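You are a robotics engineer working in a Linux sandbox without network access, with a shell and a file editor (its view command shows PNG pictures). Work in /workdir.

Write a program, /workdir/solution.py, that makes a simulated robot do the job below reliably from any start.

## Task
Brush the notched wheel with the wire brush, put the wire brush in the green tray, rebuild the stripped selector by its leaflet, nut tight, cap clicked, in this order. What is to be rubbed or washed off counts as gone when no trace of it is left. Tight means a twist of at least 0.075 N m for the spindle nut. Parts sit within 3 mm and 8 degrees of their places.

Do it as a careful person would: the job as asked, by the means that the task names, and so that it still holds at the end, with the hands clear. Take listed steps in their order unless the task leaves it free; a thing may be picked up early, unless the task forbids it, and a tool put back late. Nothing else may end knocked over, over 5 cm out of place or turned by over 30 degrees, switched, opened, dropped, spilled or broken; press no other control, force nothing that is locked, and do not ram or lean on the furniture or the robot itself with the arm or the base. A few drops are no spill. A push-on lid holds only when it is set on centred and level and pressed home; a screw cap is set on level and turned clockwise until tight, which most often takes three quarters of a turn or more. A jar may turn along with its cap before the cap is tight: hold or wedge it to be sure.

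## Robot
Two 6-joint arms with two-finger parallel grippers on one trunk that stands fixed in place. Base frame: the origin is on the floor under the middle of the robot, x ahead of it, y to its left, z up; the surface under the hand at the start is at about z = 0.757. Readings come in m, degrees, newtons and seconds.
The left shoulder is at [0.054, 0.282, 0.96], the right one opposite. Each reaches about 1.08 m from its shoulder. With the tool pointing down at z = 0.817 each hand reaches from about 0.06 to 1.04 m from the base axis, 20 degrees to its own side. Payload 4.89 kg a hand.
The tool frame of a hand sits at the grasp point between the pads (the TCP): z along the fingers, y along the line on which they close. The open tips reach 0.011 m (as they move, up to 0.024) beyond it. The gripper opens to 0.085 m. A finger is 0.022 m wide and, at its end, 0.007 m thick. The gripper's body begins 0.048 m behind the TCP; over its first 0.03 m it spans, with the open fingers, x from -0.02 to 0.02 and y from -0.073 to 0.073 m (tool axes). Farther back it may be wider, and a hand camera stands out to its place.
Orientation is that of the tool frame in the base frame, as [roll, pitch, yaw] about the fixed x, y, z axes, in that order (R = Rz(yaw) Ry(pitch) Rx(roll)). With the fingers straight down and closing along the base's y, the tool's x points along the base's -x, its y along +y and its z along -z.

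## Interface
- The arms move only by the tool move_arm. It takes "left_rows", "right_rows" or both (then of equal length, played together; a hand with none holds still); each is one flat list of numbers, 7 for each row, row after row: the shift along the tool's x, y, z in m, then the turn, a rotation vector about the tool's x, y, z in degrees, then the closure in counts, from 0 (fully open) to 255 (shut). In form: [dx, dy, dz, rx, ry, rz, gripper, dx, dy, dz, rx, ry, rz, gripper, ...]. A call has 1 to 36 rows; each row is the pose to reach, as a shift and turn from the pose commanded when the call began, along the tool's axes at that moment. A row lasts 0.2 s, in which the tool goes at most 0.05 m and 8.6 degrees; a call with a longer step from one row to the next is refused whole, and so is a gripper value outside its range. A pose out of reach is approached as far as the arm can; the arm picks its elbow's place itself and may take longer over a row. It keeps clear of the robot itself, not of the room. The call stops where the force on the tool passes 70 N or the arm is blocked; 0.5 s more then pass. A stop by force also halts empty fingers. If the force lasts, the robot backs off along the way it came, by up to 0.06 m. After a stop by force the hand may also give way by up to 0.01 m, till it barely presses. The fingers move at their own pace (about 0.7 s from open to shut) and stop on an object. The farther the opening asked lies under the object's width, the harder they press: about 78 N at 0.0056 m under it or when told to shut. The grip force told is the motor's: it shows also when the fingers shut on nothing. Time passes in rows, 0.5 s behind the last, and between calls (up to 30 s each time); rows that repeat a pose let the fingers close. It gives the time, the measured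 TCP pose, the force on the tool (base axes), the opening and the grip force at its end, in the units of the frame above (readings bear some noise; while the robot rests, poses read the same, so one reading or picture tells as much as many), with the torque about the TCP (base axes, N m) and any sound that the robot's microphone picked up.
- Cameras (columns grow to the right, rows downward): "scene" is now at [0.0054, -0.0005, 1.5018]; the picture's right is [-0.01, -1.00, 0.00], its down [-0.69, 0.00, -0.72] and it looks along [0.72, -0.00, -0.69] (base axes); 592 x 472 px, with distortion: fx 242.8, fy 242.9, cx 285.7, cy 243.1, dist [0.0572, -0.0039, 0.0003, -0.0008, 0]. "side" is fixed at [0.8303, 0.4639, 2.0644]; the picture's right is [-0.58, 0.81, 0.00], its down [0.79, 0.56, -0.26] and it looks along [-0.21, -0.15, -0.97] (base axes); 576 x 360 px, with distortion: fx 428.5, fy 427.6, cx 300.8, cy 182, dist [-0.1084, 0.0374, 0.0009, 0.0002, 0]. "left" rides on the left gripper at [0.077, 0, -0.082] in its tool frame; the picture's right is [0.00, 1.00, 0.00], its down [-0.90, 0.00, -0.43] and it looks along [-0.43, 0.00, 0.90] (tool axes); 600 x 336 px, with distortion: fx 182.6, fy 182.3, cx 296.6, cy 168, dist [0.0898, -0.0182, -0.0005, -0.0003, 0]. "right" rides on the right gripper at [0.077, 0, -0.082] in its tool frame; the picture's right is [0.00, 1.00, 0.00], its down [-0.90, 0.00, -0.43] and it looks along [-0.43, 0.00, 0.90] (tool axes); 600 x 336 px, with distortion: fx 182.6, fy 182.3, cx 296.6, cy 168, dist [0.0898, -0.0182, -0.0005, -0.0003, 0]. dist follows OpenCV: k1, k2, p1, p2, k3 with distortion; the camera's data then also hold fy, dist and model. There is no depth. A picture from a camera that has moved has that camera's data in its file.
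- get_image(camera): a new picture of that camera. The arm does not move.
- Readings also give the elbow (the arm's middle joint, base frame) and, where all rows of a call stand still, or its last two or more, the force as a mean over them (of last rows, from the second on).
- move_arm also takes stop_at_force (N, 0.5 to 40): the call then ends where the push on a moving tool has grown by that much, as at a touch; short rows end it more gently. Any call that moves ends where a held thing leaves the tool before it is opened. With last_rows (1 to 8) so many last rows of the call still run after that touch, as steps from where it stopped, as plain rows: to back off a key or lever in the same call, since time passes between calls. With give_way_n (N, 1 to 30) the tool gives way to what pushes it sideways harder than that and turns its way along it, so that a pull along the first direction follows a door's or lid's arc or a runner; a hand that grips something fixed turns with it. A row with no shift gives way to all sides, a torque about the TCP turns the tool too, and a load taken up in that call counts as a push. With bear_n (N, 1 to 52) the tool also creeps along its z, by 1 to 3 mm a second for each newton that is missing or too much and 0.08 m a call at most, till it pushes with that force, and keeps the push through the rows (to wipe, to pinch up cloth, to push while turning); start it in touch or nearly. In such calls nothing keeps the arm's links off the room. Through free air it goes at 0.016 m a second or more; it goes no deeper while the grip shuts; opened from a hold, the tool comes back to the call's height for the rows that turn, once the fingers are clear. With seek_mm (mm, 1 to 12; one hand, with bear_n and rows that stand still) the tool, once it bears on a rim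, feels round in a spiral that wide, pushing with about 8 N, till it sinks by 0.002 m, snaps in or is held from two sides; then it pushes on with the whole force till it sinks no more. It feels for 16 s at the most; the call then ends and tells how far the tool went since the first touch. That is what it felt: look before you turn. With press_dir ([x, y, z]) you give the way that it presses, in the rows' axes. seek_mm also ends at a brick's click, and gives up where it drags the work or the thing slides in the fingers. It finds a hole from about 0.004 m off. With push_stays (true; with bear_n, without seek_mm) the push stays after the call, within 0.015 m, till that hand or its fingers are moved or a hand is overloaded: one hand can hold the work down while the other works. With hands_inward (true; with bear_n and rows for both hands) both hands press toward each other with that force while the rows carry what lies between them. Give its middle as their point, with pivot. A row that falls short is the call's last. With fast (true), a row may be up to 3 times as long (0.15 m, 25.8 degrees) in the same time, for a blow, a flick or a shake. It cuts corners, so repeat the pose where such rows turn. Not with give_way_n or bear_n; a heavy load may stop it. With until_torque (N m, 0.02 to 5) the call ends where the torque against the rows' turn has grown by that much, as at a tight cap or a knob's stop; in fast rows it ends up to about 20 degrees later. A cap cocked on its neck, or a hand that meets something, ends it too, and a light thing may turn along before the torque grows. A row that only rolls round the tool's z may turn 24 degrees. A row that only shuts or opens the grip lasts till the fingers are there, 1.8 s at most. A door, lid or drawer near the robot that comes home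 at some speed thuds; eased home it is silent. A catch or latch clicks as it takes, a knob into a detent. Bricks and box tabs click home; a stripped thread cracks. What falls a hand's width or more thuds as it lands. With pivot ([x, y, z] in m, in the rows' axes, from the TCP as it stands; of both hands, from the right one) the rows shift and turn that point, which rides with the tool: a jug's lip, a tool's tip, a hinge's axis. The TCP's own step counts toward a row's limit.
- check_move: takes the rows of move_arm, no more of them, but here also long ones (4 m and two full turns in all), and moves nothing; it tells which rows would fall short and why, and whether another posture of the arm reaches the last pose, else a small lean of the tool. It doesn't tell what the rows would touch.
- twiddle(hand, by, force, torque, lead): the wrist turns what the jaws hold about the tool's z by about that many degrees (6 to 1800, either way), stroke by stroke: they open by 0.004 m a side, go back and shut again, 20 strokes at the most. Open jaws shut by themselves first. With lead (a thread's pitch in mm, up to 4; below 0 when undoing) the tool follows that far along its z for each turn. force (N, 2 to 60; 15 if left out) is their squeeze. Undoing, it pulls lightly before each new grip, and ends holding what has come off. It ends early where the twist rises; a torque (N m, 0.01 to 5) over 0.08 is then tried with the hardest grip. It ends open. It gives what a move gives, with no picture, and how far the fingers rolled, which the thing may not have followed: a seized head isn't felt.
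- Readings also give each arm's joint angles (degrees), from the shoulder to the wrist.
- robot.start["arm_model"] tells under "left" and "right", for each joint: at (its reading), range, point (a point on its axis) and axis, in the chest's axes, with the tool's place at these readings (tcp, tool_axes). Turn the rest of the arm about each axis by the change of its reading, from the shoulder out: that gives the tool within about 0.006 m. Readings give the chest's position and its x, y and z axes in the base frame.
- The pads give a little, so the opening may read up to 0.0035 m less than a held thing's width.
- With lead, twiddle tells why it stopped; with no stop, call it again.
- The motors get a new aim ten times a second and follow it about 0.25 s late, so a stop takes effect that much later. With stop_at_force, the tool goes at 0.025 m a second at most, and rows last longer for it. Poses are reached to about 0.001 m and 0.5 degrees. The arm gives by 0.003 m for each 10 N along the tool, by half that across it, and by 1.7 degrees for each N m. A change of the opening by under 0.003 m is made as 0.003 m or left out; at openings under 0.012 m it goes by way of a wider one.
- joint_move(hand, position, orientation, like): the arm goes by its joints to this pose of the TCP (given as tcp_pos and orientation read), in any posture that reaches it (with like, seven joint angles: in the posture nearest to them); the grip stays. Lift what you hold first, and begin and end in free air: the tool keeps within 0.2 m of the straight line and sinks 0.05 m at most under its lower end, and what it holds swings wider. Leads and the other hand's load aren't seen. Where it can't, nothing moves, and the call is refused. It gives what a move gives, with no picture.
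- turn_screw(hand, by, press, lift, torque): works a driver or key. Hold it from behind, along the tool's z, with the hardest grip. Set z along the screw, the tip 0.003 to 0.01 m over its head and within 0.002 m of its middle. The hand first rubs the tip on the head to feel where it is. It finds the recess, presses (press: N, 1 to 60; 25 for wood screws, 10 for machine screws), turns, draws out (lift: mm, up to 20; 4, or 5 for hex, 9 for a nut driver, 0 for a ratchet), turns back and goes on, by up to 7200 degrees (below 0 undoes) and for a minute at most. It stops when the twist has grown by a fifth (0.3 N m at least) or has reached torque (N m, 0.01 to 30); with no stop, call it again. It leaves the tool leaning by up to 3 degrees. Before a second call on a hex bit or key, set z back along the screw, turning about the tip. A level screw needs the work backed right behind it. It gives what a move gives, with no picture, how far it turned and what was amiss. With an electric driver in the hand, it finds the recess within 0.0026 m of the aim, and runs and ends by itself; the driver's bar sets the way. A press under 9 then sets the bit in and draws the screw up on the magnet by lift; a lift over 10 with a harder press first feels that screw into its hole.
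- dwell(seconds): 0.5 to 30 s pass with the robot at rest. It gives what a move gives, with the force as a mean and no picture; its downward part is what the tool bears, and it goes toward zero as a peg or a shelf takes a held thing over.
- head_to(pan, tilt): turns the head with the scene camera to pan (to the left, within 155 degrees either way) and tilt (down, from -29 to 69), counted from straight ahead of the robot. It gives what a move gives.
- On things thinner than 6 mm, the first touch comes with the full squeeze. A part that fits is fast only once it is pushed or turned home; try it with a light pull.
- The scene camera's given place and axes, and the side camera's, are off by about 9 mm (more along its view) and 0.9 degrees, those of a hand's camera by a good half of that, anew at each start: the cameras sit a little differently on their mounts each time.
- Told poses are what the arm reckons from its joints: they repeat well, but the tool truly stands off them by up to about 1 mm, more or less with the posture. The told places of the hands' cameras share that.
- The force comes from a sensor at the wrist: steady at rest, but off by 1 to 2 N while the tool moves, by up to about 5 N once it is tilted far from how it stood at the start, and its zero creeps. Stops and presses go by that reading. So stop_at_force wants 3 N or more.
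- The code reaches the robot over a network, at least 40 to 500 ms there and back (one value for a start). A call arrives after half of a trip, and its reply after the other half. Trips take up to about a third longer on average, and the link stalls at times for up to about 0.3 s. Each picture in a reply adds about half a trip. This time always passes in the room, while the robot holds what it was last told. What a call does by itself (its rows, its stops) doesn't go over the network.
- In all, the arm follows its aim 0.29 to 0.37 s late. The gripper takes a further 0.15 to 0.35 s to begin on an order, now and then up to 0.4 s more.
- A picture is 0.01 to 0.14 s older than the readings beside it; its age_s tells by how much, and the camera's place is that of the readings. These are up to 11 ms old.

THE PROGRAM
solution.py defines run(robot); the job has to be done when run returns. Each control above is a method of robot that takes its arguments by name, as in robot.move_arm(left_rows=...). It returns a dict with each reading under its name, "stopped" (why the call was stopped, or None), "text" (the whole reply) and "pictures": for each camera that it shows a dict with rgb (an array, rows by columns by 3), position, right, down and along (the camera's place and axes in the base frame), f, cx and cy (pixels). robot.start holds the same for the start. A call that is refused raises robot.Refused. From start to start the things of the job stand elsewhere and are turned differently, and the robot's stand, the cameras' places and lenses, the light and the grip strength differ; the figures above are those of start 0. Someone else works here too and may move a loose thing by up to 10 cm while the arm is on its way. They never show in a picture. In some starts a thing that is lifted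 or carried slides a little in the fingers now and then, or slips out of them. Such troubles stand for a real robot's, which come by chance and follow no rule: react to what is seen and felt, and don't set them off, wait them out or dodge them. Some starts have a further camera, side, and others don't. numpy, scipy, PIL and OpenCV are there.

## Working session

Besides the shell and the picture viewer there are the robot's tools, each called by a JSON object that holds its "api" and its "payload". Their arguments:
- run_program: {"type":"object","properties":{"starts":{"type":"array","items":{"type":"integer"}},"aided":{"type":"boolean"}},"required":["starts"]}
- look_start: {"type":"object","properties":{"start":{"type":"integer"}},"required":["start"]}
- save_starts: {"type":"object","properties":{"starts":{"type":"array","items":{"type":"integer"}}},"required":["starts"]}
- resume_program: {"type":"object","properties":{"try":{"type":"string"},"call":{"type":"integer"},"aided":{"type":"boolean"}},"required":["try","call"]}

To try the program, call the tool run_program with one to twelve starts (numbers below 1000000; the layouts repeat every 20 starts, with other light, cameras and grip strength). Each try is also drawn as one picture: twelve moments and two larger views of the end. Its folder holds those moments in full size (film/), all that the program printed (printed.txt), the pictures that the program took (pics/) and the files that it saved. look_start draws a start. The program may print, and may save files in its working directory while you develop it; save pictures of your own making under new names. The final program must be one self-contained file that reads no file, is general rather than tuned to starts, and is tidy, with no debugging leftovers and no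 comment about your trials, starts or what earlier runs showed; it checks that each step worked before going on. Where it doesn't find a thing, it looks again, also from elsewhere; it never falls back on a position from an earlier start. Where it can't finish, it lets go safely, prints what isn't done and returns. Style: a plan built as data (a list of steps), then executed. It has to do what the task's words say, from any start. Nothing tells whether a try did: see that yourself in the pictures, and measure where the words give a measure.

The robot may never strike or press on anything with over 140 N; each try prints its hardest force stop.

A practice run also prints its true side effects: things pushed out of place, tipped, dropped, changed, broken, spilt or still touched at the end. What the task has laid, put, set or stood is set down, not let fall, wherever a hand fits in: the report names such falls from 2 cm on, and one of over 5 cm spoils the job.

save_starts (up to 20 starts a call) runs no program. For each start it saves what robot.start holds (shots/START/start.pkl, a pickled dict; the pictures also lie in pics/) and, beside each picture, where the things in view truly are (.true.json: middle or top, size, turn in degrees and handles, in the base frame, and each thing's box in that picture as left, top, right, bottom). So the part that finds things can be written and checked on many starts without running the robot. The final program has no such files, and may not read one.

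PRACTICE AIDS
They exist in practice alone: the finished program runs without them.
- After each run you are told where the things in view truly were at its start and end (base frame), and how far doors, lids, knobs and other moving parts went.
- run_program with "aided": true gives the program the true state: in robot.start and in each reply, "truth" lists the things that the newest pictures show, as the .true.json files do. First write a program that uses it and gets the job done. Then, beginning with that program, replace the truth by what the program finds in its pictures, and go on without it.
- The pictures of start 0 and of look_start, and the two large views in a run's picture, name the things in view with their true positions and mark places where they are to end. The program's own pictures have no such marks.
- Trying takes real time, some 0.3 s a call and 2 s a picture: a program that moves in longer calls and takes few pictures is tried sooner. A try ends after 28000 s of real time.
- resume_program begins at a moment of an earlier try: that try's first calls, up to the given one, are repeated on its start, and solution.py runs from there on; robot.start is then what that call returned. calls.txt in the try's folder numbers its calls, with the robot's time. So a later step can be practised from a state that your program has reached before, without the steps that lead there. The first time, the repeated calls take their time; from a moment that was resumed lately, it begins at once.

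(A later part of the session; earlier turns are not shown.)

```bash
cd /workdir && cat src/90_plan.py; cat build.sh; cat x/dbg.py x/trace.py; cat lg sm st
```

```text
# ---------------------------------------------------------------- the plan

Step = namedtuple("Step", "title action details", defaults=[{}])
ADJUSTER_GRIPS = [Grip((7, 0, 0), 180, 12.7, ahead=6.5)]

PLAN = [
    Step("map the bench", map_bench),
    Step("find the parts", take_stock),
    Step("brush the notched wheel", brush_wheel),
    Step("set the notched wheel down", put_wheel_aside),
    Step("put the wire brush in the green tray", stow_brush),
    Step("slide in the shift arm", fit, dict(
        part=ARM, seat=shift(0, 0, 25), method=slide_in_arm, stroke=36,
        grips=[Grip((0, -42, 4.5), 90, 12, depth=3)])),
    Step("put in the spindle", fit, dict(
        part=SPINDLE, seat=shift(0, 0, 25), method=put_on, stroke=42,
        grips=[Grip((0, 0, 51), 90, 8.2, depth=6)])),
    Step("put on the notched wheel", fit, dict(
        part=WHEEL, seat=shift(0, 0, 65.5), method=put_on, stroke=30, grips=WHEEL_GRIPS)),
    Step("screw the nut tight", fit, dict(
        part=NUT, seat=shift(0, 0, 83.5) @ turn(Z, 90), method=screw_on_nut, stroke=12,
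        grips=[Grip((0, 0, 5.5), 0, 12.9)])),
    Step("turn the wheel back to its middle notch", centre_wheel, dict(tolerance=2.5)),
    Step("put on the spring", fit, dict(
        part=SPRING, seat=shift(*POST, 62.5) @ turn(Z, -31), method=put_on, stroke=32,
        grips=[Grip((0, 0, 9), 0, 12.8, depth=4, ahead=3), Grip((0, 0, 9), 180, 12.8, depth=4, ahead=-3)])),
    Step("put on the detent lever", fit, dict(
        part=LEVER, seat=shift(*POST, 75.3), method=put_on_lever, stroke=19,
        grips=[Grip((0, 0, 5), 97, 14, lean, depth=3, ahead=2) for lean in (-18, 0, 18)])),
    Step("put on the cap", fit, dict(
        part=CAP, seat=shift(*POST, 85) @ turn(Z, 90), method=put_on, stroke=10,
        grips=[Grip((0, 0, 5.5), 0, 13.9)])),
    Step("press the cap until it clicks", click_cap),
    Step("put on the brass shoe", fit, dict(
        part=SHOE, seat=shift(*PIN, 34), method=put_on_shoe, stroke=14,
        grips=[Grip((0, 0, 5.5), 90, 18, ahead=5)])),
    *[Step(f"plug in the {which} cable adjuster", fit, dict(
        part=ADJUSTER, seat=shift(*socket) @ turn(X, 30), method=plug_in, stroke=18, grips=ADJUSTER_GRIPS))
      for which, socket in zip(("back", "front"), SOCKETS)],
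    Step("square the cable adjusters", square_adjusters),
    Step("push the cable adjusters home", nudge_adjusters),
    Step("see that the wheel still stands straight", centre_wheel, dict(tolerance=5)),
    Step("see that the wire brush is still in the green tray", stow_brush),
]
ATTEMPTS = 7


def empty_hands(shop):
    for hand in sorted(shop.hands, key=lambda hand: not hand.lost_load):
        empty_hand(shop, hand)


def carry_out(shop, step):
    """Do a step, starting it afresh with empty hands after any trouble; tells whether it got done."""
    for attempt in range(ATTEMPTS):
        try:
            if attempt:
                empty_hands(shop)
            step.action(shop, **step.details)
            return True
        except Exception as trouble:
            print(f"{step.title}: {trouble}")
    return False


def withdraw(shop):
    empty_hands(shop)
    for hand in shop.hands:
        shop.park(hand)


def run(robot):
    shop = Workshop(robot)
    undone = list(itertools.dropwhile(lambda step: carry_out(shop, step), PLAN))
    carry_out(shop, Step("withdraw the hands", withdraw))
    print("Not done: " + "; ".join(step.title for step in undone) if undone else "All steps are done.")
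#!/bin/sh
python3 - "$@" <<'P'
import glob,sys
open('solution.py','w').write('\n\n\n'.join(open(f).read().strip('\n') for f in sorted(glob.glob('src/*.py'))+sys.argv[1:])+'\n')
P
python3 -m py_compile solution.py
import pickle,time as _t,os,traceback,io,resource
np.set_printoptions(precision=2,suppress=True,linewidth=170)
cv2.setNumThreads(1)
DBG={'n':0,'clock':0,'pic':0}
def LOG(*a):
    with open('log.txt','a') as f: print('[%d|%d|c%d]'%(DBG['n'],DBG['clock'],_t.process_time()),*a,file=f)
def SAVE(name,v):
    d={k:x for k,x in v.__dict__.items() if k not in('tint','edge_field','soft_edges','free')}; d['rgb']=d['rgb'].astype(np.uint8); d['hand']=v.hand.name
    pickle.dump(d,open(name+'.pkl','wb')); return v
def TRUTH(rep): return {t['name']:t for t in rep.get('truth',[]) if 'centre' in t}
def EXTRA(rep):
    return ' | '.join(l for l in rep['text'].split('\n') if not l.startswith(('clock','left_','right_','chest','head pan','left joints','right joints')))
class Spy:
    def __init__(s,r): s.r=r; s.start=r.start; s.Refused=r.Refused
    def __getattr__(s,n):
        def f(**k):
            if DBG['n']>DBG.get('cap',1e9): raise GeneratorExit('call cap')
            DBG['n']+=1; rep=getattr(s.r,n)(**k); DBG['clock']=rep.get('clock',DBG['clock'])
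            if 'truth' in rep and n=='get_image': DBG['truth']=rep['truth']
            if n!='get_image' and EXTRA(rep): LOG('   >',n,EXTRA(rep).replace('the force on the tool changed by as much as was asked','TOUCH').split('; the commanded pose')[0][:200])
            return rep
        return f
_look=Hand.look
def _lk(self):
    v=_look(self); v.id=DBG['n']; v.truth=DBG.get('truth'); SAVE('p%04d'%v.id,v); return v
Hand.look=_lk
def DUMP(name,obj):
    names={id(v):k for k,v in globals().items() if isinstance(v,Model)}
    def enc(o):
        if isinstance(o,Model): return ('@M',names[id(o)])
        if isinstance(o,View): return ('@V',os.path.abspath(getattr(o,'file','p%04d'%o.id)),o.pose,o.hand.name)
        if isinstance(o,Spy): return None
        if isinstance(o,(Body,Hand,Workshop)): return ('@O',type(o).__name__,{k:enc(v) for k,v in o.__dict__.items() if k not in('reply','hands')})
        if isinstance(o,(list,tuple)): return [enc(x) for x in o]
        if isinstance(o,dict): return {k:enc(v) for k,v in o.items()}
        return o
    pickle.dump(enc(obj),open(name+'.p','wb'))
def UNDUMP(f,robot=None):
    vs=[]
    def dec(o):
        if isinstance(o,tuple):
            if o[0]=='@M': return globals()[o[1]]
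            if o[0]=='@V':
                p=o[1] if os.path.exists(o[1]+'.pkl') else os.path.join(os.path.dirname(os.path.abspath(f)),os.path.basename(o[1]))
                v=View.__new__(View); v.__dict__.update(pickle.load(open(p+'.pkl','rb'))); v.rgb=v.rgb.astype(np.float32); v.correct(inv(v.told)@o[2]); v.file=p; vs.append(v); return v
            x=object.__new__(globals()[o[1]]); x.__dict__.update({k:dec(v) for k,v in o[2].items()})
            if 'robot' in x.__dict__: x.robot=robot
            if o[1]=='Workshop': x.hands=x.left,x.right; DBG['shop']=x
            return x
        if isinstance(o,list): return [dec(x) for x in o]
        if isinstance(o,dict): return {k:dec(v) for k,v in o.items()}
        return o
    r=dec(pickle.load(open(f,'rb')))
    for v in vs:
        if 'shop' in DBG: v.hand=getattr(DBG['shop'],v.hand)
    return r
import json,glob
def _wrap(name,after):
    f=globals()[name]
    def g(*a,**k):
        r=f(*a,**k)
        try: after(r,*a,**k)
        except Exception: LOG('logfail',name,traceback.format_exc()[-300:])
        return r
    globals()[name]=g
def HF(p): return inv(DBG['shop'].housing.pose)@p
def D(b):
    if b is None: return 'None'
    p=HF(b.pose); return '%s L%.2f %s y%.0f t%.0f'%(b.model.name.split()[-1],b.likeness,apply(inv(DBG['shop'].housing.pose),b.middle).round(1),heading(p[:3,0]),angle(p[:3,2],Z))
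def firsts(r):
    o={}
    for b in r: o.setdefault((b.model,round(angle(b.pose[:3,2],Z)/90)),b)
    return ' | '.join([D(r[0])]+['%s %.2f t%d'%(b.model.name.split()[-1],b.likeness,k[1]*90) for k,b in list(o.items())[1:3]]) if r else 'none'
_wrap('search',lambda r,*a:LOG(' search',firsts(r)))
_wrap('search_along',lambda r,*a:LOG(' along',D(r)))
_wrap('confirm',lambda r,shop,b:LOG(' confirm',D(r),'was',D(b)))
_wrap('plan_move',lambda r,*a:r and LOG(' plan_move to',D(r[0].body.at(r[1])),'tool tilt %.0f'%angle(r[0].tool_at(r[1])[:3,2],-Z)))
_wrap('pass_over',lambda r,*a:LOG(' passed to',r.name,r.gap,r.force))
_pick=pick
def pick(shop,body,hold):
    g=hold.grip;LOG(' pick',hold.hand.name,'w',g.width,'ah',g.ahead,'open %.0f cost %.0f tilt %.0f'%(hold.opening,hold.cost,angle(hold.tool[:3,2],-Z)))
    DBG['rate']=1
    try: _pick(shop,body,hold)
    finally: DBG['rate']=0
    LOG('  gap %.1f of %.1f'%(hold.hand.gap,g.width*body.scale))
_wrap('rate',lambda r,b,*a,**k:DBG.get('rate') and LOG('  rate %.2f'%r,apply(inv(DBG['shop'].housing.pose),b.middle).round(1)))
_ch=check_hold
def check_hold(hand,*a):
    p=hand.load.pose;r=_ch(hand,*a);LOG('  hold',(hand.load.pose-p)[:3,3],rotvec(hand.load.pose@inv(p)));DUMP('h%04d'%DBG['n'],hand.load.at(p));return r
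_ss=sight_selector
def sight_selector(shop,*a,**k):
    p=shop.housing.pose;DBG['rate']=1
    try: r=_ss(shop,*a,**k)
    finally: DBG['rate']=0
    d=inv(p)@shop.housing.pose;LOG(' housing moved',d[:2,3],'%.2f'%rotvec(d)[2]);DUMP('v%04d'%DBG['n'],dict(shop=shop,views=r));return r
def _meth(n):
    f=getattr(Hand,n)
    def g(h,*a,**k):
        r=f(h,*a,**k)
        if h.load: p=HF(h.held.pose);LOG('  ',n,(p[:3,3]/h.load.scale).round(1),'y%.0f'%heading(p[:3,0]),'gap %.1f'%h.gap,'F',h.force,'Tz',h.torque[2])
        return r
    setattr(Hand,n,g)
for _n in('touch','feel_round','twiddle'):_meth(_n)
_pl=Hand.play
def _play(h,poses,**k):
    r=_pl(h,poses,**k)
    if length(h.force)>9 or 'until_torque' in k: LOG('   force',h.force,h.torque,'z %.1f'%h.pose[2,3])
    return r
Hand.play=_play
_print=print
def print(*a,**k):
    _print(*a,**k)
    if 'file' not in k:
        LOG('!!',*a)
        import sys
        if sys.exc_info()[0] not in (None,Trouble): LOG('CRASH caught',traceback.format_exc())
def run(robot):
    cfg=json.load(open('/workdir/cfg.json'));spy=Spy(robot);first=0
    try:
        if robot.start['clock']>5:
            for f in sorted(glob.glob('/workdir/runs/%s/c*.p'%cfg.get('from','*')))[::-1]:
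                if 'force' in cfg:
                    f=cfg['force'];shop=UNDUMP(f,spy);_,first,n,clock=os.path.basename(f)[:-2].split('_');first=int(first)
                    for h in shop.hands: h.read(robot.start);h.aim=h.pose;h.opening=0 if h.load else h.gap
                    break
                _,first,n,clock=os.path.basename(f)[:-2].split('_');first=int(first)
                if abs(float(clock)-robot.start['clock'])<cfg.get('slack',3):
                    shop=UNDUMP(f,spy)
                    if all(length(h.pose[:3,3]-np.array(robot.start[h.name+'_tcp_pos'])*1000)<3 for h in shop.hands): break
            else: LOG('no checkpoint',robot.start['clock']);return
            shop.fitted=[b if b.pose[2,3]>500 else b.at(shop.housing.pose@b.pose) for b in shop.fitted]
            DBG['n']=int(n);LOG('resumed',f)
            for h in shop.hands: h.read(robot.start)
        else: shop=Workshop(spy)
        DBG['shop']=shop
        if 'experiment' in globals(): return experiment(shop)
        for i,step in list(enumerate(PLAN))[first:cfg.get('last',99)]:
            if i: shop.left.read(spy.dwell(seconds=0.5));DUMP('c_%d_%d_%.1f'%(i,DBG['n'],DBG['clock']),shop)
            LOG('STEP',i,step.title);DBG['cap']=DBG['n']+cfg.get('cap',250)*(1.6 if i in(1,2) else 1)
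            if i in cfg.get('skip',[]): continue
            if not carry_out(shop,step): LOG('FAILED');break
        else: LOG('ALL DONE')
        shop.left.read(spy.dwell(seconds=0.5));DUMP('c_%d_%d_%.1f'%(i+1,DBG['n'],DBG['clock']),shop)
        if cfg.get('last',99)>20:
            carry_out(shop,Step('empty',empty_hands))
            if len(shop.fitted)==10:
                h,t=at_end_of(shop,shop.fitted[-1]);vs=sight_selector(shop,h,h.yaw(t),np.vstack([shop.housing.local(b.feelers) for b in shop.fitted[-2:]]),OVER_LYING)
                LOG('ROLLS',[round(roll_of(shop,b,vs)) for b in shop.fitted[-2:]])
            carry_out(shop,Step('withdraw',withdraw))
        LOG('END',resource.getrusage(0).ru_maxrss>>10,'MB',[p.name for p in missing_parts(shop)])
    except (Exception,GeneratorExit): LOG('CRASH',traceback.format_exc())

_lk2=Hand.look
def _look3(h):
    v=_lk2(h)
    if h.load and v.truth:
        ts=[t for t in v.truth if 'size' in t and 'centre' in t and t['name'].split()[-1]==h.load.model.name.split()[-1]]
        if ts:
            t=min(ts,key=lambda t:length(np.array(t['centre'])*1000-h.held.middle));d=(np.array(t['centre'])*1000-h.held.middle)@h.pose[:3,:3]
            k=id(h.load);old=DBG.get('slide',(0,0))
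            if old[0]!=k or length(old[1]-d)>1.6:
                DBG['slide']=k,d;LOG('   true-held',d.round(1),'tilt',t['tilt'],'dyaw %.0f'%wrap(t['yaw']-heading(h.held.pose[:3,0])),'SLID' if old[0]==k else '')
    return v
Hand.look=_look3
def STATE(tag=''):
    T=[t for t in DBG.get('truth') or [] if 'size' in t and 'centre' in t];h=[t for t in T if t['name']=='selector housing']
    if not h: return
    h=h[0];s=DBG['shop'].scale;F=shift(*np.array(h['centre'][:2])*1000,h['foot_top_z'][0]*1000)@turn(Z,h['yaw'])@shift(0,-1.5,0);o=[]
    for t in T:
        c=apply(inv(F),np.array(t['centre'])*1000)/s
        if length(c[:2])<85 and c[2]>22 and t is not h: o.append('%s %d,%d,%d y%d t%d'%(t['name'].split()[-1][:4],*c.round(),wrap(t['yaw']-h['yaw']),t['tilt']))
    LOG(' STATE',tag,'h%d'%h['yaw'],' | '.join(o))
_wrap('dirty_notches',lambda r,h:(LOG(' dirty',r),DUMP('d%04d'%DBG['n'],h.load)))
_wrap('search',lambda r,parts,scale,ground,views,relief:DUMP('s%04d'%DBG['n'],dict(shop=DBG['shop'],parts=list(parts),ground=ground,views=views)))
_wrap('sight_selector',lambda r,*a,**k:STATE())

_wrap('colour_share',lambda r,b,v:DBG.update(seen=b))
def _cs(r,shop,body,views):
    seen=DBG['seen'];d=inv(body.pose)@seen.pose
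    LOG(' SEAT',body.model.name.split()[-1],'L%.2f'%seen.likeness,(body.local(seen.middle)-body.model.middle).round(1),rotvec(d).round(),np.round([twist(shop,b) for b in shop.fitted if b.model in (ARM,WHEEL)],1))
_wrap('sits',_cs)

_go=Hand.go
def _go2(h,*g,**k):
    try: return _go(h,*g,**k)
    except Trouble:
        if not h.lost_load: LOG('  GO miss',(h.pose-g[-1])[:3,3],rotvec(inv(g[-1])@h.pose),'at',h.pose[:3,3],h.reply[h.name+'_joint angles'],h.force)
        raise
Hand.go=_go2
_wrap('find_lumps',lambda r,views,relief,grid,prisms,least:least<.05 and not getattr(views[0],'dumped',0) and not setattr(views[0],'dumped',1) and DUMP('l%04d'%DBG['n'],dict(shop=DBG['shop'],views=views,corners=grid[[0,0,-1],[0,-1,0]])))
_wrap('is_still_there',lambda r,b,*a:r or LOG('  NOT THERE',b.model.name))
Hand.heard_snap=False

Hand.balks=[]

_wrap('roll_of',lambda r,shop,b,v:LOG(' ROLL %.1f'%r))
_tc=Hand.touch
def _tc2(h,goal,*a,**k):
    r=_tc(h,goal,*a,**k)
    if not h.load and len(DBG['shop'].fitted)==10: LOG('  nudge',r,(inv(goal)@h.pose)[:3,3],h.gap)
    return r
Hand.touch=_tc2
#!/bin/sh
# lg RUN [from [to]] : compact log
grep -v 'stopped in row [0-9]* ([a-z]* hand): TOUCH$\|  hold \[0. 0. 0.\]\| housing moved \[ *-\?0\.[0-9]* *-\?0\.\|twiddle fingers rolled: 720' runs/$1/log.txt | awk -F'[[|]' -v a=${2:-0} -v b=${3:-99999} '$2+0>=a && $2+0<=b || !/^\[/' | sed 's/  */ /g; s/\[ /[/g; s/^\[\([0-9]*\)|[0-9]*|c[0-9]*\]/\1/; s/ was [a-z]* L.*//; s/move_arm stopped in//' | grep -v "${X:-^[0-9]* rate \|STATE\|true-held.* $}" | cut -c1-${W:-150}
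#!/bin/sh
# sm RUNPREFIX : short summary of each try
for d in runs/$1_*; do echo "== $d"; grep -h '!!\|CRASH\|Error\|FAILED\|ALL DONE\|END \|NOT THERE\|GO miss\|logfail\|passed to\|heard: [^s]\|dirty\|feel_round\|ROLL' $d/log.txt | sed 's/  */ /g; s/\[ /[/g; s/^\[\([0-9]*\)|[0-9]*|c[0-9]*\]/\1/; s/ gap.*//; s/ | stopped.*//; s/> move_arm heard: //' | cut -c1-${W:-110} | tr '\n' ';'; echo; grep STATE $d/log.txt | tail -1 | sed 's/.*STATE *//; s/ t0//g'; done
#!/bin/sh
# st RUN step [laststep]
a=$(grep "STEP $2 " runs/$1/log.txt | sed 's/^\[\([0-9]*\).*/\1/'); b=$(grep "STEP $((${3:-$2}+1)) " runs/$1/log.txt | sed 's/^\[\([0-9]*\).*/\1/')
./lg $1 $a ${b:-99999} | sed 's/ 0\. 0\. \] \[0\. 0\. 0\.\]/]/'
```

```bash
cd /workdir && ls runs/038_start71/c_1[6-9]* runs/038_start83/c_1[6-9]* runs/035_start56/c_1[6-9]*
```

```text
runs/035_start56/c_16_963_1886.8.p
runs/035_start56/c_17_1071_2060.1.p
runs/035_start56/c_18_1072_2061.4.p
runs/035_start56/c_19_1081_2074.4.p
runs/038_start71/c_16_811_1400.0.p
runs/038_start71/c_17_894_1492.5.p
runs/038_start71/c_18_895_1493.6.p
runs/038_start71/c_19_905_1505.0.p
runs/038_start83/c_16_1211_2411.6.p
runs/038_start83/c_17_1258_2487.9.p
runs/038_start83/c_18_1259_2489.2.p
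runs/038_start83/c_19_1268_2502.2.p
```

```bash
cd /workdir && cat src/40_hand.py src/50_shop.py
```

```text
# ---------------------------------------------------------------- hands

UPPER_ARM, FOREARM, WRIST_OFFSET, WRIST_LINK, TOOL_LENGTH = 425, 392, 133, 100, 242


class Trouble(Exception):
    """A step did not work out."""


def pointing(place, yaw=0.0, lean=0.0):
    """A tool pose with the fingers down; lean swings them away from the hand's camera."""
    return shift(*place) @ turn(Z, yaw) @ turn(Y, -lean) @ DOWN


def camera_at(place, yaw=0.0, lean=0.0):
    """The tool pose that brings the hand's camera to this place."""
    return pointing(place, yaw, lean) @ shift(*-MOUNT[:3, 3])


def share_in_sight(pose, points):
    """The share of the points that a hand camera shows, beside the fingers, from this tool pose."""
    x, y, z = apply(inv(pose @ MOUNT), points).T
    return np.mean((np.abs(x) < 1.3 * z) & (np.abs(y + 0.3 * z) < 0.55 * z))


def swing_and_twist(pose):
    """Split a tool orientation into a lean (rotation vector) and a yaw of the upright tool."""
    axis = np.cross(-Z, pose[:3, 2])
    swing = unit(axis) * angle(-Z, pose[:3, 2])
    return swing, heading((turn(-swing) @ pose @ DOWN)[:3, 0])


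def box_points(xs, ys, zs, step):
    points = corners(*[np.linspace(a, b, int((b - a) / step) + 2) for a, b in (xs, ys, zs)])
    return points[((points == points[0]) | (points == points[-1])).any(1)]


def tube_points(start, end, radius):
    across = np.linalg.svd([end - start])[2][1:]
    return (np.linspace(start, end, 6)[:, None] + disc(radius, sides=10) @ across).reshape(-1, 3)


@cache
def finger_points(gap):
    half, tip = gap / 2, tip_reach(gap)
    finger = np.r_[box_points((-11, 11), (half, half + 7.3), (tip - 24, tip), 3.0),
                   box_points((-7, 7), (half + 10, half + 13.5), (tip - 40, tip - 6), 4.0)]
    return np.r_[finger, finger * [1, -1, 1]]


@cache
def palm_points(gap):
    half, tip = gap / 2, tip_reach(gap)
    return np.r_[box_points((-20, 20), (-half - 35, half + 35), (-78, tip - 40), 12.0),
                 box_points((40, 100), (-24, 24), (-115, -70), 12.0)]


class Hand:
    """One arm.

    load: the thing that it holds, as a body in the tool's frame; balks: the tool poses at which it had trouble.
    """

    def __init__(self, robot, name):
        self.robot, self.name = robot, name
        self.fix = np.eye(4)
        self.opening, self.load, self.balks, self.heard_snap = FULL_GAP, None, [], False
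        self.read(robot.start)
        self.aim = self.pose
        self.base = (np.array(robot.start["arm_model"][name]["point"][0]) + robot.start["chest position"]) * 1000
        self.side = np.sign(self.base[1])

    def read(self, reply):
        self.reply = reply
        self.pose = shift(*np.array(reply[self.name + "_tcp_pos"]) * 1000)
        self.pose[:3, :3] = Rotation.from_euler("xyz", reply[self.name + "_orientation"], degrees=True).as_matrix()
        self.gap = reply[self.name + "_finger_gap"] * 1000
        self.squeeze = reply[self.name + "_finger_force"]
        self.force = np.array(reply[self.name + "_wrist_force"], float)
        self.torque = np.array(reply[self.name + "_torque"], float)
        self.heard_snap |= "snap" in (reply.get("heard") or "")
        return reply

    def bearing(self, wrist):
        """The heading of the arm's plane when its wrist is at this place."""
        out = (wrist - self.base)[:2]
        return heading(out) + self.side * np.degrees(np.arcsin(min(1, WRIST_OFFSET / length(out))))

    def yaw(self, pose):
        """The tool's yaw, counted through the middle of the wrist's range."""
        middle = self.bearing(apply(pose, -TOOL_LENGTH * Z))
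        return middle + wrap(swing_and_twist(pose)[1] - middle)

    def joints(self, pose):
        """The places of the joints from the wrist to the elbow, or None if the pose is out of reach."""
        wrist = apply(pose, -TOOL_LENGTH * Z)
        ahead, normal = turn(Z, self.bearing(wrist))[:3, :2].T
        link = unit(np.cross(pose[:3, 2], normal))
        knuckle = wrist - WRIST_LINK * link
        end = knuckle + self.side * WRIST_OFFSET * normal
        span = length(end - self.base)
        near_trunk = span < 215 or length(knuckle[:2]) < 260 or (end - self.base) @ ahead < 150
        awkward = angle(link, -pose[:3, 0]) > 168 or abs(pose[:3, 2] @ normal) > 0.9
        if span > UPPER_ARM + FOREARM - 7 or near_trunk or awkward:
            return None
        along = (span ** 2 + UPPER_ARM ** 2 - FOREARM ** 2) / (2 * span)
        line = (end - self.base) / span
        return wrist, knuckle, end, self.base + along * line + np.sqrt(UPPER_ARM ** 2 - along ** 2) * np.cross(line, normal)

    def reaches(self, *poses):
        return all(self.joints(pose) is not None for pose in poses)

    def within_reach(self, pose):
        """The pose, shifted toward the middle of the arm's range as far as needed."""
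        way = (self.base + [480, 0, 0] - pose[:3, 3]) * [1, 1, 0]
        shifted = (shift(*way * share) @ pose for share in np.linspace(0, 1, 50))
        return next((other for other in shifted if self.reaches(other)), pose)

    def clearance(self, pose, gap, relief, margin):
        """The least height of hand and arm over the relief; the fingers keep margin to the sides, the rest more."""
        joints = self.joints(pose)
        if joints is None:
            return -np.inf
        wrist, knuckle, end, elbow = joints
        arm = np.r_[tube_points(apply(pose, -78 * Z), wrist, 45), tube_points(wrist, knuckle, 55),
                    tube_points(1.4 * knuckle - 0.4 * end, 1.4 * end - 0.4 * knuckle, 72),
                    tube_points(end, (end + elbow) / 2, 60)]
        return -max(relief.lift(apply(pose, finger_points(round(gap))), margin),
                    relief.lift(apply(pose, palm_points(round(gap))), margin + 4) + 2, relief.lift(arm, 20) + 15)

    def is_clear(self, pose, relief, gap):
        """Whether hand, arm and load have room to spare at this pose."""
        if self.load and relief.lift(apply(pose, self.load.feelers), 12) > -8:
            return False
        return self.clearance(pose, gap, relief, 12) > 8

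    def strain(self, pose):
        """A cost for the tool's lean, the wrist's turn, the arm's stretch and any trouble at a like pose."""
        wrist = apply(pose, -TOOL_LENGTH * Z)
        lean, twist = angle(pose[:3, 2], -Z), abs(self.yaw(pose) - self.bearing(wrist))
        troubles = sum(length((pose - balk)[:3, 3]) < 30 and length(rotvec(inv(balk) @ pose)) < 25 for balk in self.balks)
        return lean / 4 + twist / 15 + length(wrist - self.base) / 40 + 20 * troubles

    @property
    def held(self):
        return self.load.at(self.pose @ self.load.pose)

    def holding(self, pose):
        """The tool pose that brings the load to this pose."""
        return pose @ inv(self.load.pose)

    def path(self, start, goal, step, spin):
        (swing_a, _), (swing_b, _) = swing_and_twist(start), swing_and_twist(goal)
        yaw_a, yaw_b = self.yaw(start), self.yaw(goal)
        turning = np.hypot(length(swing_b - swing_a), yaw_b - yaw_a)
        count = int(max(length(goal[:3, 3] - start[:3, 3]) / step, turning / spin)) + 1
        return [shift(*start[:3, 3] * (1 - t) + goal[:3, 3] * t) @ turn(swing_a * (1 - t) + swing_b * t)
                @ turn(Z, yaw_a * (1 - t) + yaw_b * t) @ DOWN for t in np.arange(1, count + 1) / count]

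    def play(self, poses, **options):
        """Send tool poses as rows; the reply's "stopped" tells whether they were cut short."""
        for first in range(0, len(poses), 36):
            batch = poses[first:first + 36]
            counts = float(np.clip(255 * (1 - self.opening / FULL_GAP), 0, 255))
            steps = [inv(self.aim) @ pose for pose in batch]
            rows = [float(v) for s in steps for v in (*s[:3, 3] / 1000, *rotvec(s), counts)]
            reply = self.read(self.robot.move_arm(**{self.name + "_rows": rows}, **options))
            miss = inv(batch[-1]) @ self.pose
            steady = not reply["stopped"] and length(miss[:3, 3]) < 1.5 and length(steps[-1][:3, 3]) < 80
            self.aim = batch[-1] @ nudge(0.35 * np.r_[miss[:3, 3], rotvec(miss)]) if steady else self.pose
            if reply["stopped"]:
                break
        return reply

    def move(self, *goals, step=40.0, spin=7.0, opening=None, **options):
        if opening is not None:
            self.opening = opening
        poses = []
        for start, goal in zip((self.aim, *goals), goals):
            poses += self.path(start, goal, step, spin)
        while poses:
            turned = [length(rotvec(inv(self.aim) @ pose)) > 160 for pose in poses[:36]]
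            count = turned.index(True) if any(turned) else 36
            reply = self.play(poses[:count], **options)
            poses = [] if reply["stopped"] else poses[count:]
        return reply

    def go(self, *goals, **options):
        """Move through free air, and make sure that the hand got there with its load."""
        for way in (goals, goals[-1:]):
            stopped = self.move(*way, **options)["stopped"]
            self.check_load()
            miss = length((self.pose - goals[-1])[:3, 3])
            if stopped or miss < 3:
                break
        if stopped or miss > 6:
            self.balks.append(goals[-1])
            raise Trouble(f"the {self.name} hand was held up")

    def touch(self, goal, force=4, step=1.0):
        """Creep toward the goal; tells whether something was touched on the way."""
        stopped = self.move(goal, step=step, spin=1.0, stop_at_force=force)["stopped"]
        self.check_load()
        if not stopped and length((self.pose - goal)[:3, 3]) > 6:
            self.balks.append(goal)
            raise Trouble(f"the {self.name} hand fell short")
        return bool(stopped)

    def feel_round(self, width):
        """Bear down lightly and feel round for a hole."""
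        self.play([self.aim] * 3, bear_n=8, seek_mm=width, press_dir=(-Z @ self.aim[:3, :3]).tolist())
        self.check_load()

    def press_until_snap(self, limit):
        """Push down harder and harder, giving way to the sides, and ease off again."""
        slack, way = self.force, np.zeros(3)
        while not self.heard_snap and self.force[2] - slack[2] < limit and way[2] > -36:
            step = np.r_[0.15 * (self.force - slack)[:2], -2]
            self.play([shift(*step) @ self.aim])
            way += step
        self.move(shift(*-way) @ self.aim, step=6)

    @property
    def lost_load(self):
        return bool(self.load) and (self.gap < 3 or "left the tool" in (self.reply["stopped"] or ""))

    def check_load(self):
        if self.lost_load:
            raise Trouble(f"the {self.load.model.name} slipped from the fingers")

    def grip(self, opening):
        self.opening = opening
        return self.play([self.aim])

    def twiddle(self, **options):
        reply = self.read(self.robot.twiddle(hand=self.name, **options))
        self.aim, self.opening = self.pose, self.gap
        return reply

    def look(self):
        picture = self.robot.get_image(camera=self.name)["pictures"][self.name]
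        return View(picture, self)


# ---------------------------------------------------------------- moving about the bench

BENCH_GUESS = 757.0
# Heights over the bench that are kept free, for things that may have come to lie or stand there unnoticed.
OVER_LYING, OVER_STANDING, OVER_SELECTOR = 30.0, 75.0, 100.0
PARTS_AREA = (-390, 400), (-250, 130)
NEAR_AREA = (-170, 170), (-170, 170)
WIDE_AREA = (-400, 600), (-300, 320)
# Camera places (in the frame of the board), with the tool's yaw and lean.
HIGH_VIEWS = ([((-250, y, 440), 0, 0) for y in (-230, -140, -50, 40)]
              + [((x, y, 430), 0, 0) for x, y in zip(range(-140, 600, 100), itertools.cycle((-60, -190)))])
LOW_VIEWS = ([((x, -195, 175), 0, 0) for x in range(-275, 400, 110)]
             + [((x, y, 260), 0, 0) for x, y in ((520, -150), (480, 0))]
             + [((x, 110, 260), 0, 20) for x in range(420, -301, -90)]
             + [((x, -40, 215), 0, 0) for x in range(-270, 331, 120)])
NEAR_VIEWS = [((x, y, 200), 0, 0) for x, y in ((-100, -140), (0, -140), (100, -140), (100, 0), (0, 0), (-100, 0))]
GRAIN_VIEWS = [((0, 0, 150), 0, -22), ((0, -90, 160), 0, 35), ((-60, 0, 145), -85, 15), ((0, -20, 250), 0, 0),
               ((60, 0, 145), 85, 15), ((0, 20, 150), 60, -22)]
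# Camera offsets from a thing, as shares of the camera's height over it, with the tool's lean.
CLOSE_VIEWS = [((-0.45, 0.75), 20), ((-1.0, 0), 25), ((-0.45, -0.75), 20), ((-0.1, 0), 0)]


class Workshop:
    """The two hands and what is known of the bench.

    loose: the bodies that lie about; fitted: those on the housing.
    """

    def __init__(self, robot):
        self.robot = robot
        self.left, self.right = self.hands = Hand(robot, "left"), Hand(robot, "right")
        self.bench, self.scale = BENCH_GUESS, 0.96
        self.board = self.housing = self.tray = None
        self.clutter = np.zeros((0, 3))
        self.loose, self.fitted = [], []

    @property
    def selector(self):
        return [self.housing, *self.fitted]

    def mounted(self, part):
        return next(body for body in self.fitted if body.model is part)

    def move_selector(self, pose):
        change = pose @ inv(self.housing.pose)
        self.housing, *self.fitted = (Body(body.model, change @ body.pose, self.scale) for body in self.selector)

    @property
    def front(self):
        """A frame on the bench in front of the board, midway between the arms, with x to the back."""
        line = self.board.world([(x, -235, 0) for x in range(-300, 301, 10)])
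        x, y, _ = line[np.abs(line[:, 1]).argmin()]
        return shift(x, y, self.bench) @ turn(Z, heading(self.board.pose[:3, 1]))

    def bodies(self, without=None):
        fixed = [self.board, *self.selector] if self.housing else []
        return [body for body in (*fixed, self.tray, *self.loose) if body is not None and body is not without]

    def relief(self, without=None, floor=0.0):
        return Relief(self.bench + floor, self.bodies(without), self.clutter)

    def ground(self):
        return Relief(self.bench, [body for body in (self.board, *self.selector, self.tray) if body])

    def overlaps(self, body, without=None):
        """Whether a body takes up the room of one that is known to lie there."""
        points = body.world(0.8 * body.model.feelers + 0.2 * body.model.mass_centre)
        return any(length(body.middle - other.middle) < 6 or other.model.contains(other.local(points)).mean() > 0.2
                   for other in self.loose if other is not without)

    def nearer_hand(self, point):
        """The hand to look at this point with: an empty one, and the nearer of two."""
        return min(self.hands, key=lambda hand: (bool(hand.load), length(hand.base - point)))

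    def other(self, hand):
        return self.right if hand is self.left else self.left

    def park(self, hand):
        rest = pointing((470, 520 * hand.side, self.bench + 390))
        if length((hand.aim - rest)[:3, 3]) > 20 and not hand.load:
            self.travel(hand, rest, alone=False)

    def travel(self, hand, goal, opening=None, floor=OVER_LYING, alone=True):
        """Bring a hand to a pose in free air, over whatever is in the way; the other hand makes room."""
        if alone:
            self.park(self.other(hand))
        relief = self.relief(floor=floor if length((goal - hand.aim)[:2, 3]) < 160 else max(floor, OVER_STANDING))
        gaps = {hand.gap, hand.gap if opening is None else opening}

        def is_clear(pose):
            return all(hand.is_clear(hand.within_reach(pose), relief, gap) for gap in gaps)

        start, end = hand.aim, goal
        level = min(start[2, 3], end[2, 3])
        while level < self.bench + 420 and not all(map(is_clear, [start] + hand.path(start, end, 20, 7))):
            level += 25
            start, end = (hand.within_reach(raised(pose, max(0, level - pose[2, 3]))) for pose in (hand.aim, goal))
        if start[2, 3] > hand.aim[2, 3]:
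            hand.go(start)
        hand.go(end, goal, opening=opening)

    def look_from(self, hand, pose, floor):
        self.travel(hand, pose, None if hand.load else FULL_GAP, floor)
        view = hand.look()
        if hand.load:
            view.free = uncovered(view, hand.held.hulls)
        return view

    def viewpoint(self, hand, place, yaw, lean, relief):
        """The tool pose with the camera as near to this place as reach and room allow."""
        for rise in range(0, 300, 10):
            pose = hand.within_reach(camera_at(place + rise * Z, yaw, lean))
            if hand.is_clear(raised(pose, -1), relief, hand.gap if hand.load else FULL_GAP):
                break
        return pose

    def sweep(self, frame, stations, hand=None, floor=OVER_STANDING):
        """Pictures from stations in a frame whose y points to the back, each by the nearer hand."""
        relief = self.relief(floor=floor + 2)
        stations = [(apply(frame, place), yaw + heading(frame[:3, 1]), lean) for place, yaw, lean in stations]
        return [self.look_from(h, self.viewpoint(h, *station, relief), floor)
                for h in sorted(self.hands, key=lambda h: abs(h.aim[1, 3]))
                for station in stations if h is (hand or self.nearer_hand(station[0]))]

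    def inspect(self, points, hand=None, floor=OVER_LYING, facing=None):
        """Close pictures of these points from several sides."""
        middle = points.mean(0)
        hand = hand or self.nearer_hand(middle)
        relief, ground = self.relief(floor=floor + 2), self.relief()
        height = 75 + min(length(points - middle).max(), 120)
        facing = hand.bearing(middle) if facing is None else facing

        def station(yaw, offset, lean):
            place = apply(shift(*middle) @ turn(Z, yaw), np.r_[offset, 1] * height)
            pose = self.viewpoint(hand, place, yaw, lean, relief)
            if share_in_sight(pose, points) == 1:
                return pose
            return max(pose, self.viewpoint(hand, place, yaw, lean + 20, relief), key=lambda p: share_in_sight(p, points))

        def cost(yaw, poses):
            eyes = [apply(pose, MOUNT[:3, 3]) for pose in poses]
            hidden = sum(ground.lift(np.linspace(eye, middle, 60)[:45]) > 0 for eye in eyes)
            missed = sum(1 - share_in_sight(pose, points) for pose in poses)
            spread = sum(angle(a - middle, b - middle) for a, b in itertools.combinations(eyes, 2))
            return length(eyes - middle).sum() + 150 * hidden + 500 * missed - spread + 0.4 * abs(yaw - facing)

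        rounds = [(yaw, [station(yaw, *view) for view in CLOSE_VIEWS]) for yaw in hand.bearing(middle) + np.arange(-135, 136, 45)]
        return [self.look_from(hand, pose, floor) for pose in min(rounds, key=lambda entry: cost(*entry))[1]]
```

```bash
cd /workdir && cp -r src bak/src039 && echo '{"cap":300,"from":"038_*","force":"/workdir/runs/038_start71/c_17_894_1492.5.p"}' > cfg.json && ./build.sh x/dbg.py x/trace.py
```

```text
(no output)
```

{"api": "resume_program", "payload": {"try": "038_start71", "call": 894, "aided": true}}

```text
start 71: the program ran to its end; ended at 1986 s after 302 calls; force stops 0; side effects: none; picture: runs/040_start71/film.png
truly, at the start (base frame, m): wire brush middle [0.947, -0.146, 0.766], turned 80.0 degrees; notched wheel middle [0.702, -0.008, 0.773], turned -25.0 degrees; green tray top [0.757, -0.387, 0.756], turned -70.0 degrees; shift arm middle [0.618, 0.164, 0.769], turned 39.0 degrees; selector spindle middle [0.771, -0.062, 0.791], turned -85.0 degrees; lever spring middle [0.752, 0.252, 0.767], turned -100.0 degrees; detent lever middle [0.664, 0.101, 0.766], turned 43.0 degrees; brass shoe middle [0.678, 0.057, 0.765], turned 56.0 degrees; cable adjuster middle [0.67, -0.065, 0.766], turned 5.0 degrees; cable adjuster middle [0.675, -0.125, 0.766], turned 5.0 degrees; spindle nut middle [0.657, 0.272, 0.765], turned 162.0 degrees; black pivot cap middle [0.728, 0.395, 0.765], turned -144.0 degrees; selector housing middle [0.747, 0.131, 0.802], turned -85.0 degrees; green tray middle [0.757, -0.387, 0.759], turned -70.0 degrees; selector parts board middle [0.706, 0.118, 0.765], turned -85.0 degrees; piston middle [0.674, -0.597, 0.783], turned -55.0 degrees
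truly, at the end (base frame, m): wire brush middle [0.757, -0.391, 0.77], turned -69.0 degrees; notched wheel middle [0.746, 0.13, 0.829], turned -86.0 degrees; green tray top [0.757, -0.387, 0.756], turned -70.0 degrees; shift arm middle [0.726, 0.129, 0.792], turned -86.0 degrees; lever spring middle [0.767, 0.173, 0.824], turned -46.0 degrees; detent lever middle [0.756, 0.172, 0.829], turned -84.0 degrees; brass shoe middle [0.702, 0.127, 0.797], turned 91.0 degrees; cable adjuster middle [0.779, 0.074, 0.825], turned 3.0 degrees; cable adjuster middle [0.759, 0.07, 0.824], turned 2.0 degrees; spindle nut middle [0.746, 0.13, 0.841], turned 129.0 degrees; black pivot cap middle [0.767, 0.173, 0.843], turned -156.0 degrees; selector housing middle [0.747, 0.131, 0.802], turned -86.0 degrees; selector parts board middle [0.706, 0.118, 0.765], turned -85.0 degrees; domed hub cap middle [1.037, 0.046, 0.79], turned -85.0 degrees; flywheel side crankcase middle [1.008, 0.109, 0.78], turned -85.0 degrees; steel strap middle [1.118, 0.046, 0.809], turned -41.0 degrees
truly, parts that move: selector wheel turns from -36 (shut) to 36 (open) degrees: 0 at the start, 0 to 0 on the way, 0 at the end
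square the cable adjusters: a cable adjuster is turned in its socket
square the cable adjusters: a cable adjuster is turned in its socket
square the cable adjusters: a cable adjuster is turned in its socket
square the cable adjusters: a cable adjuster is turned in its socket
```

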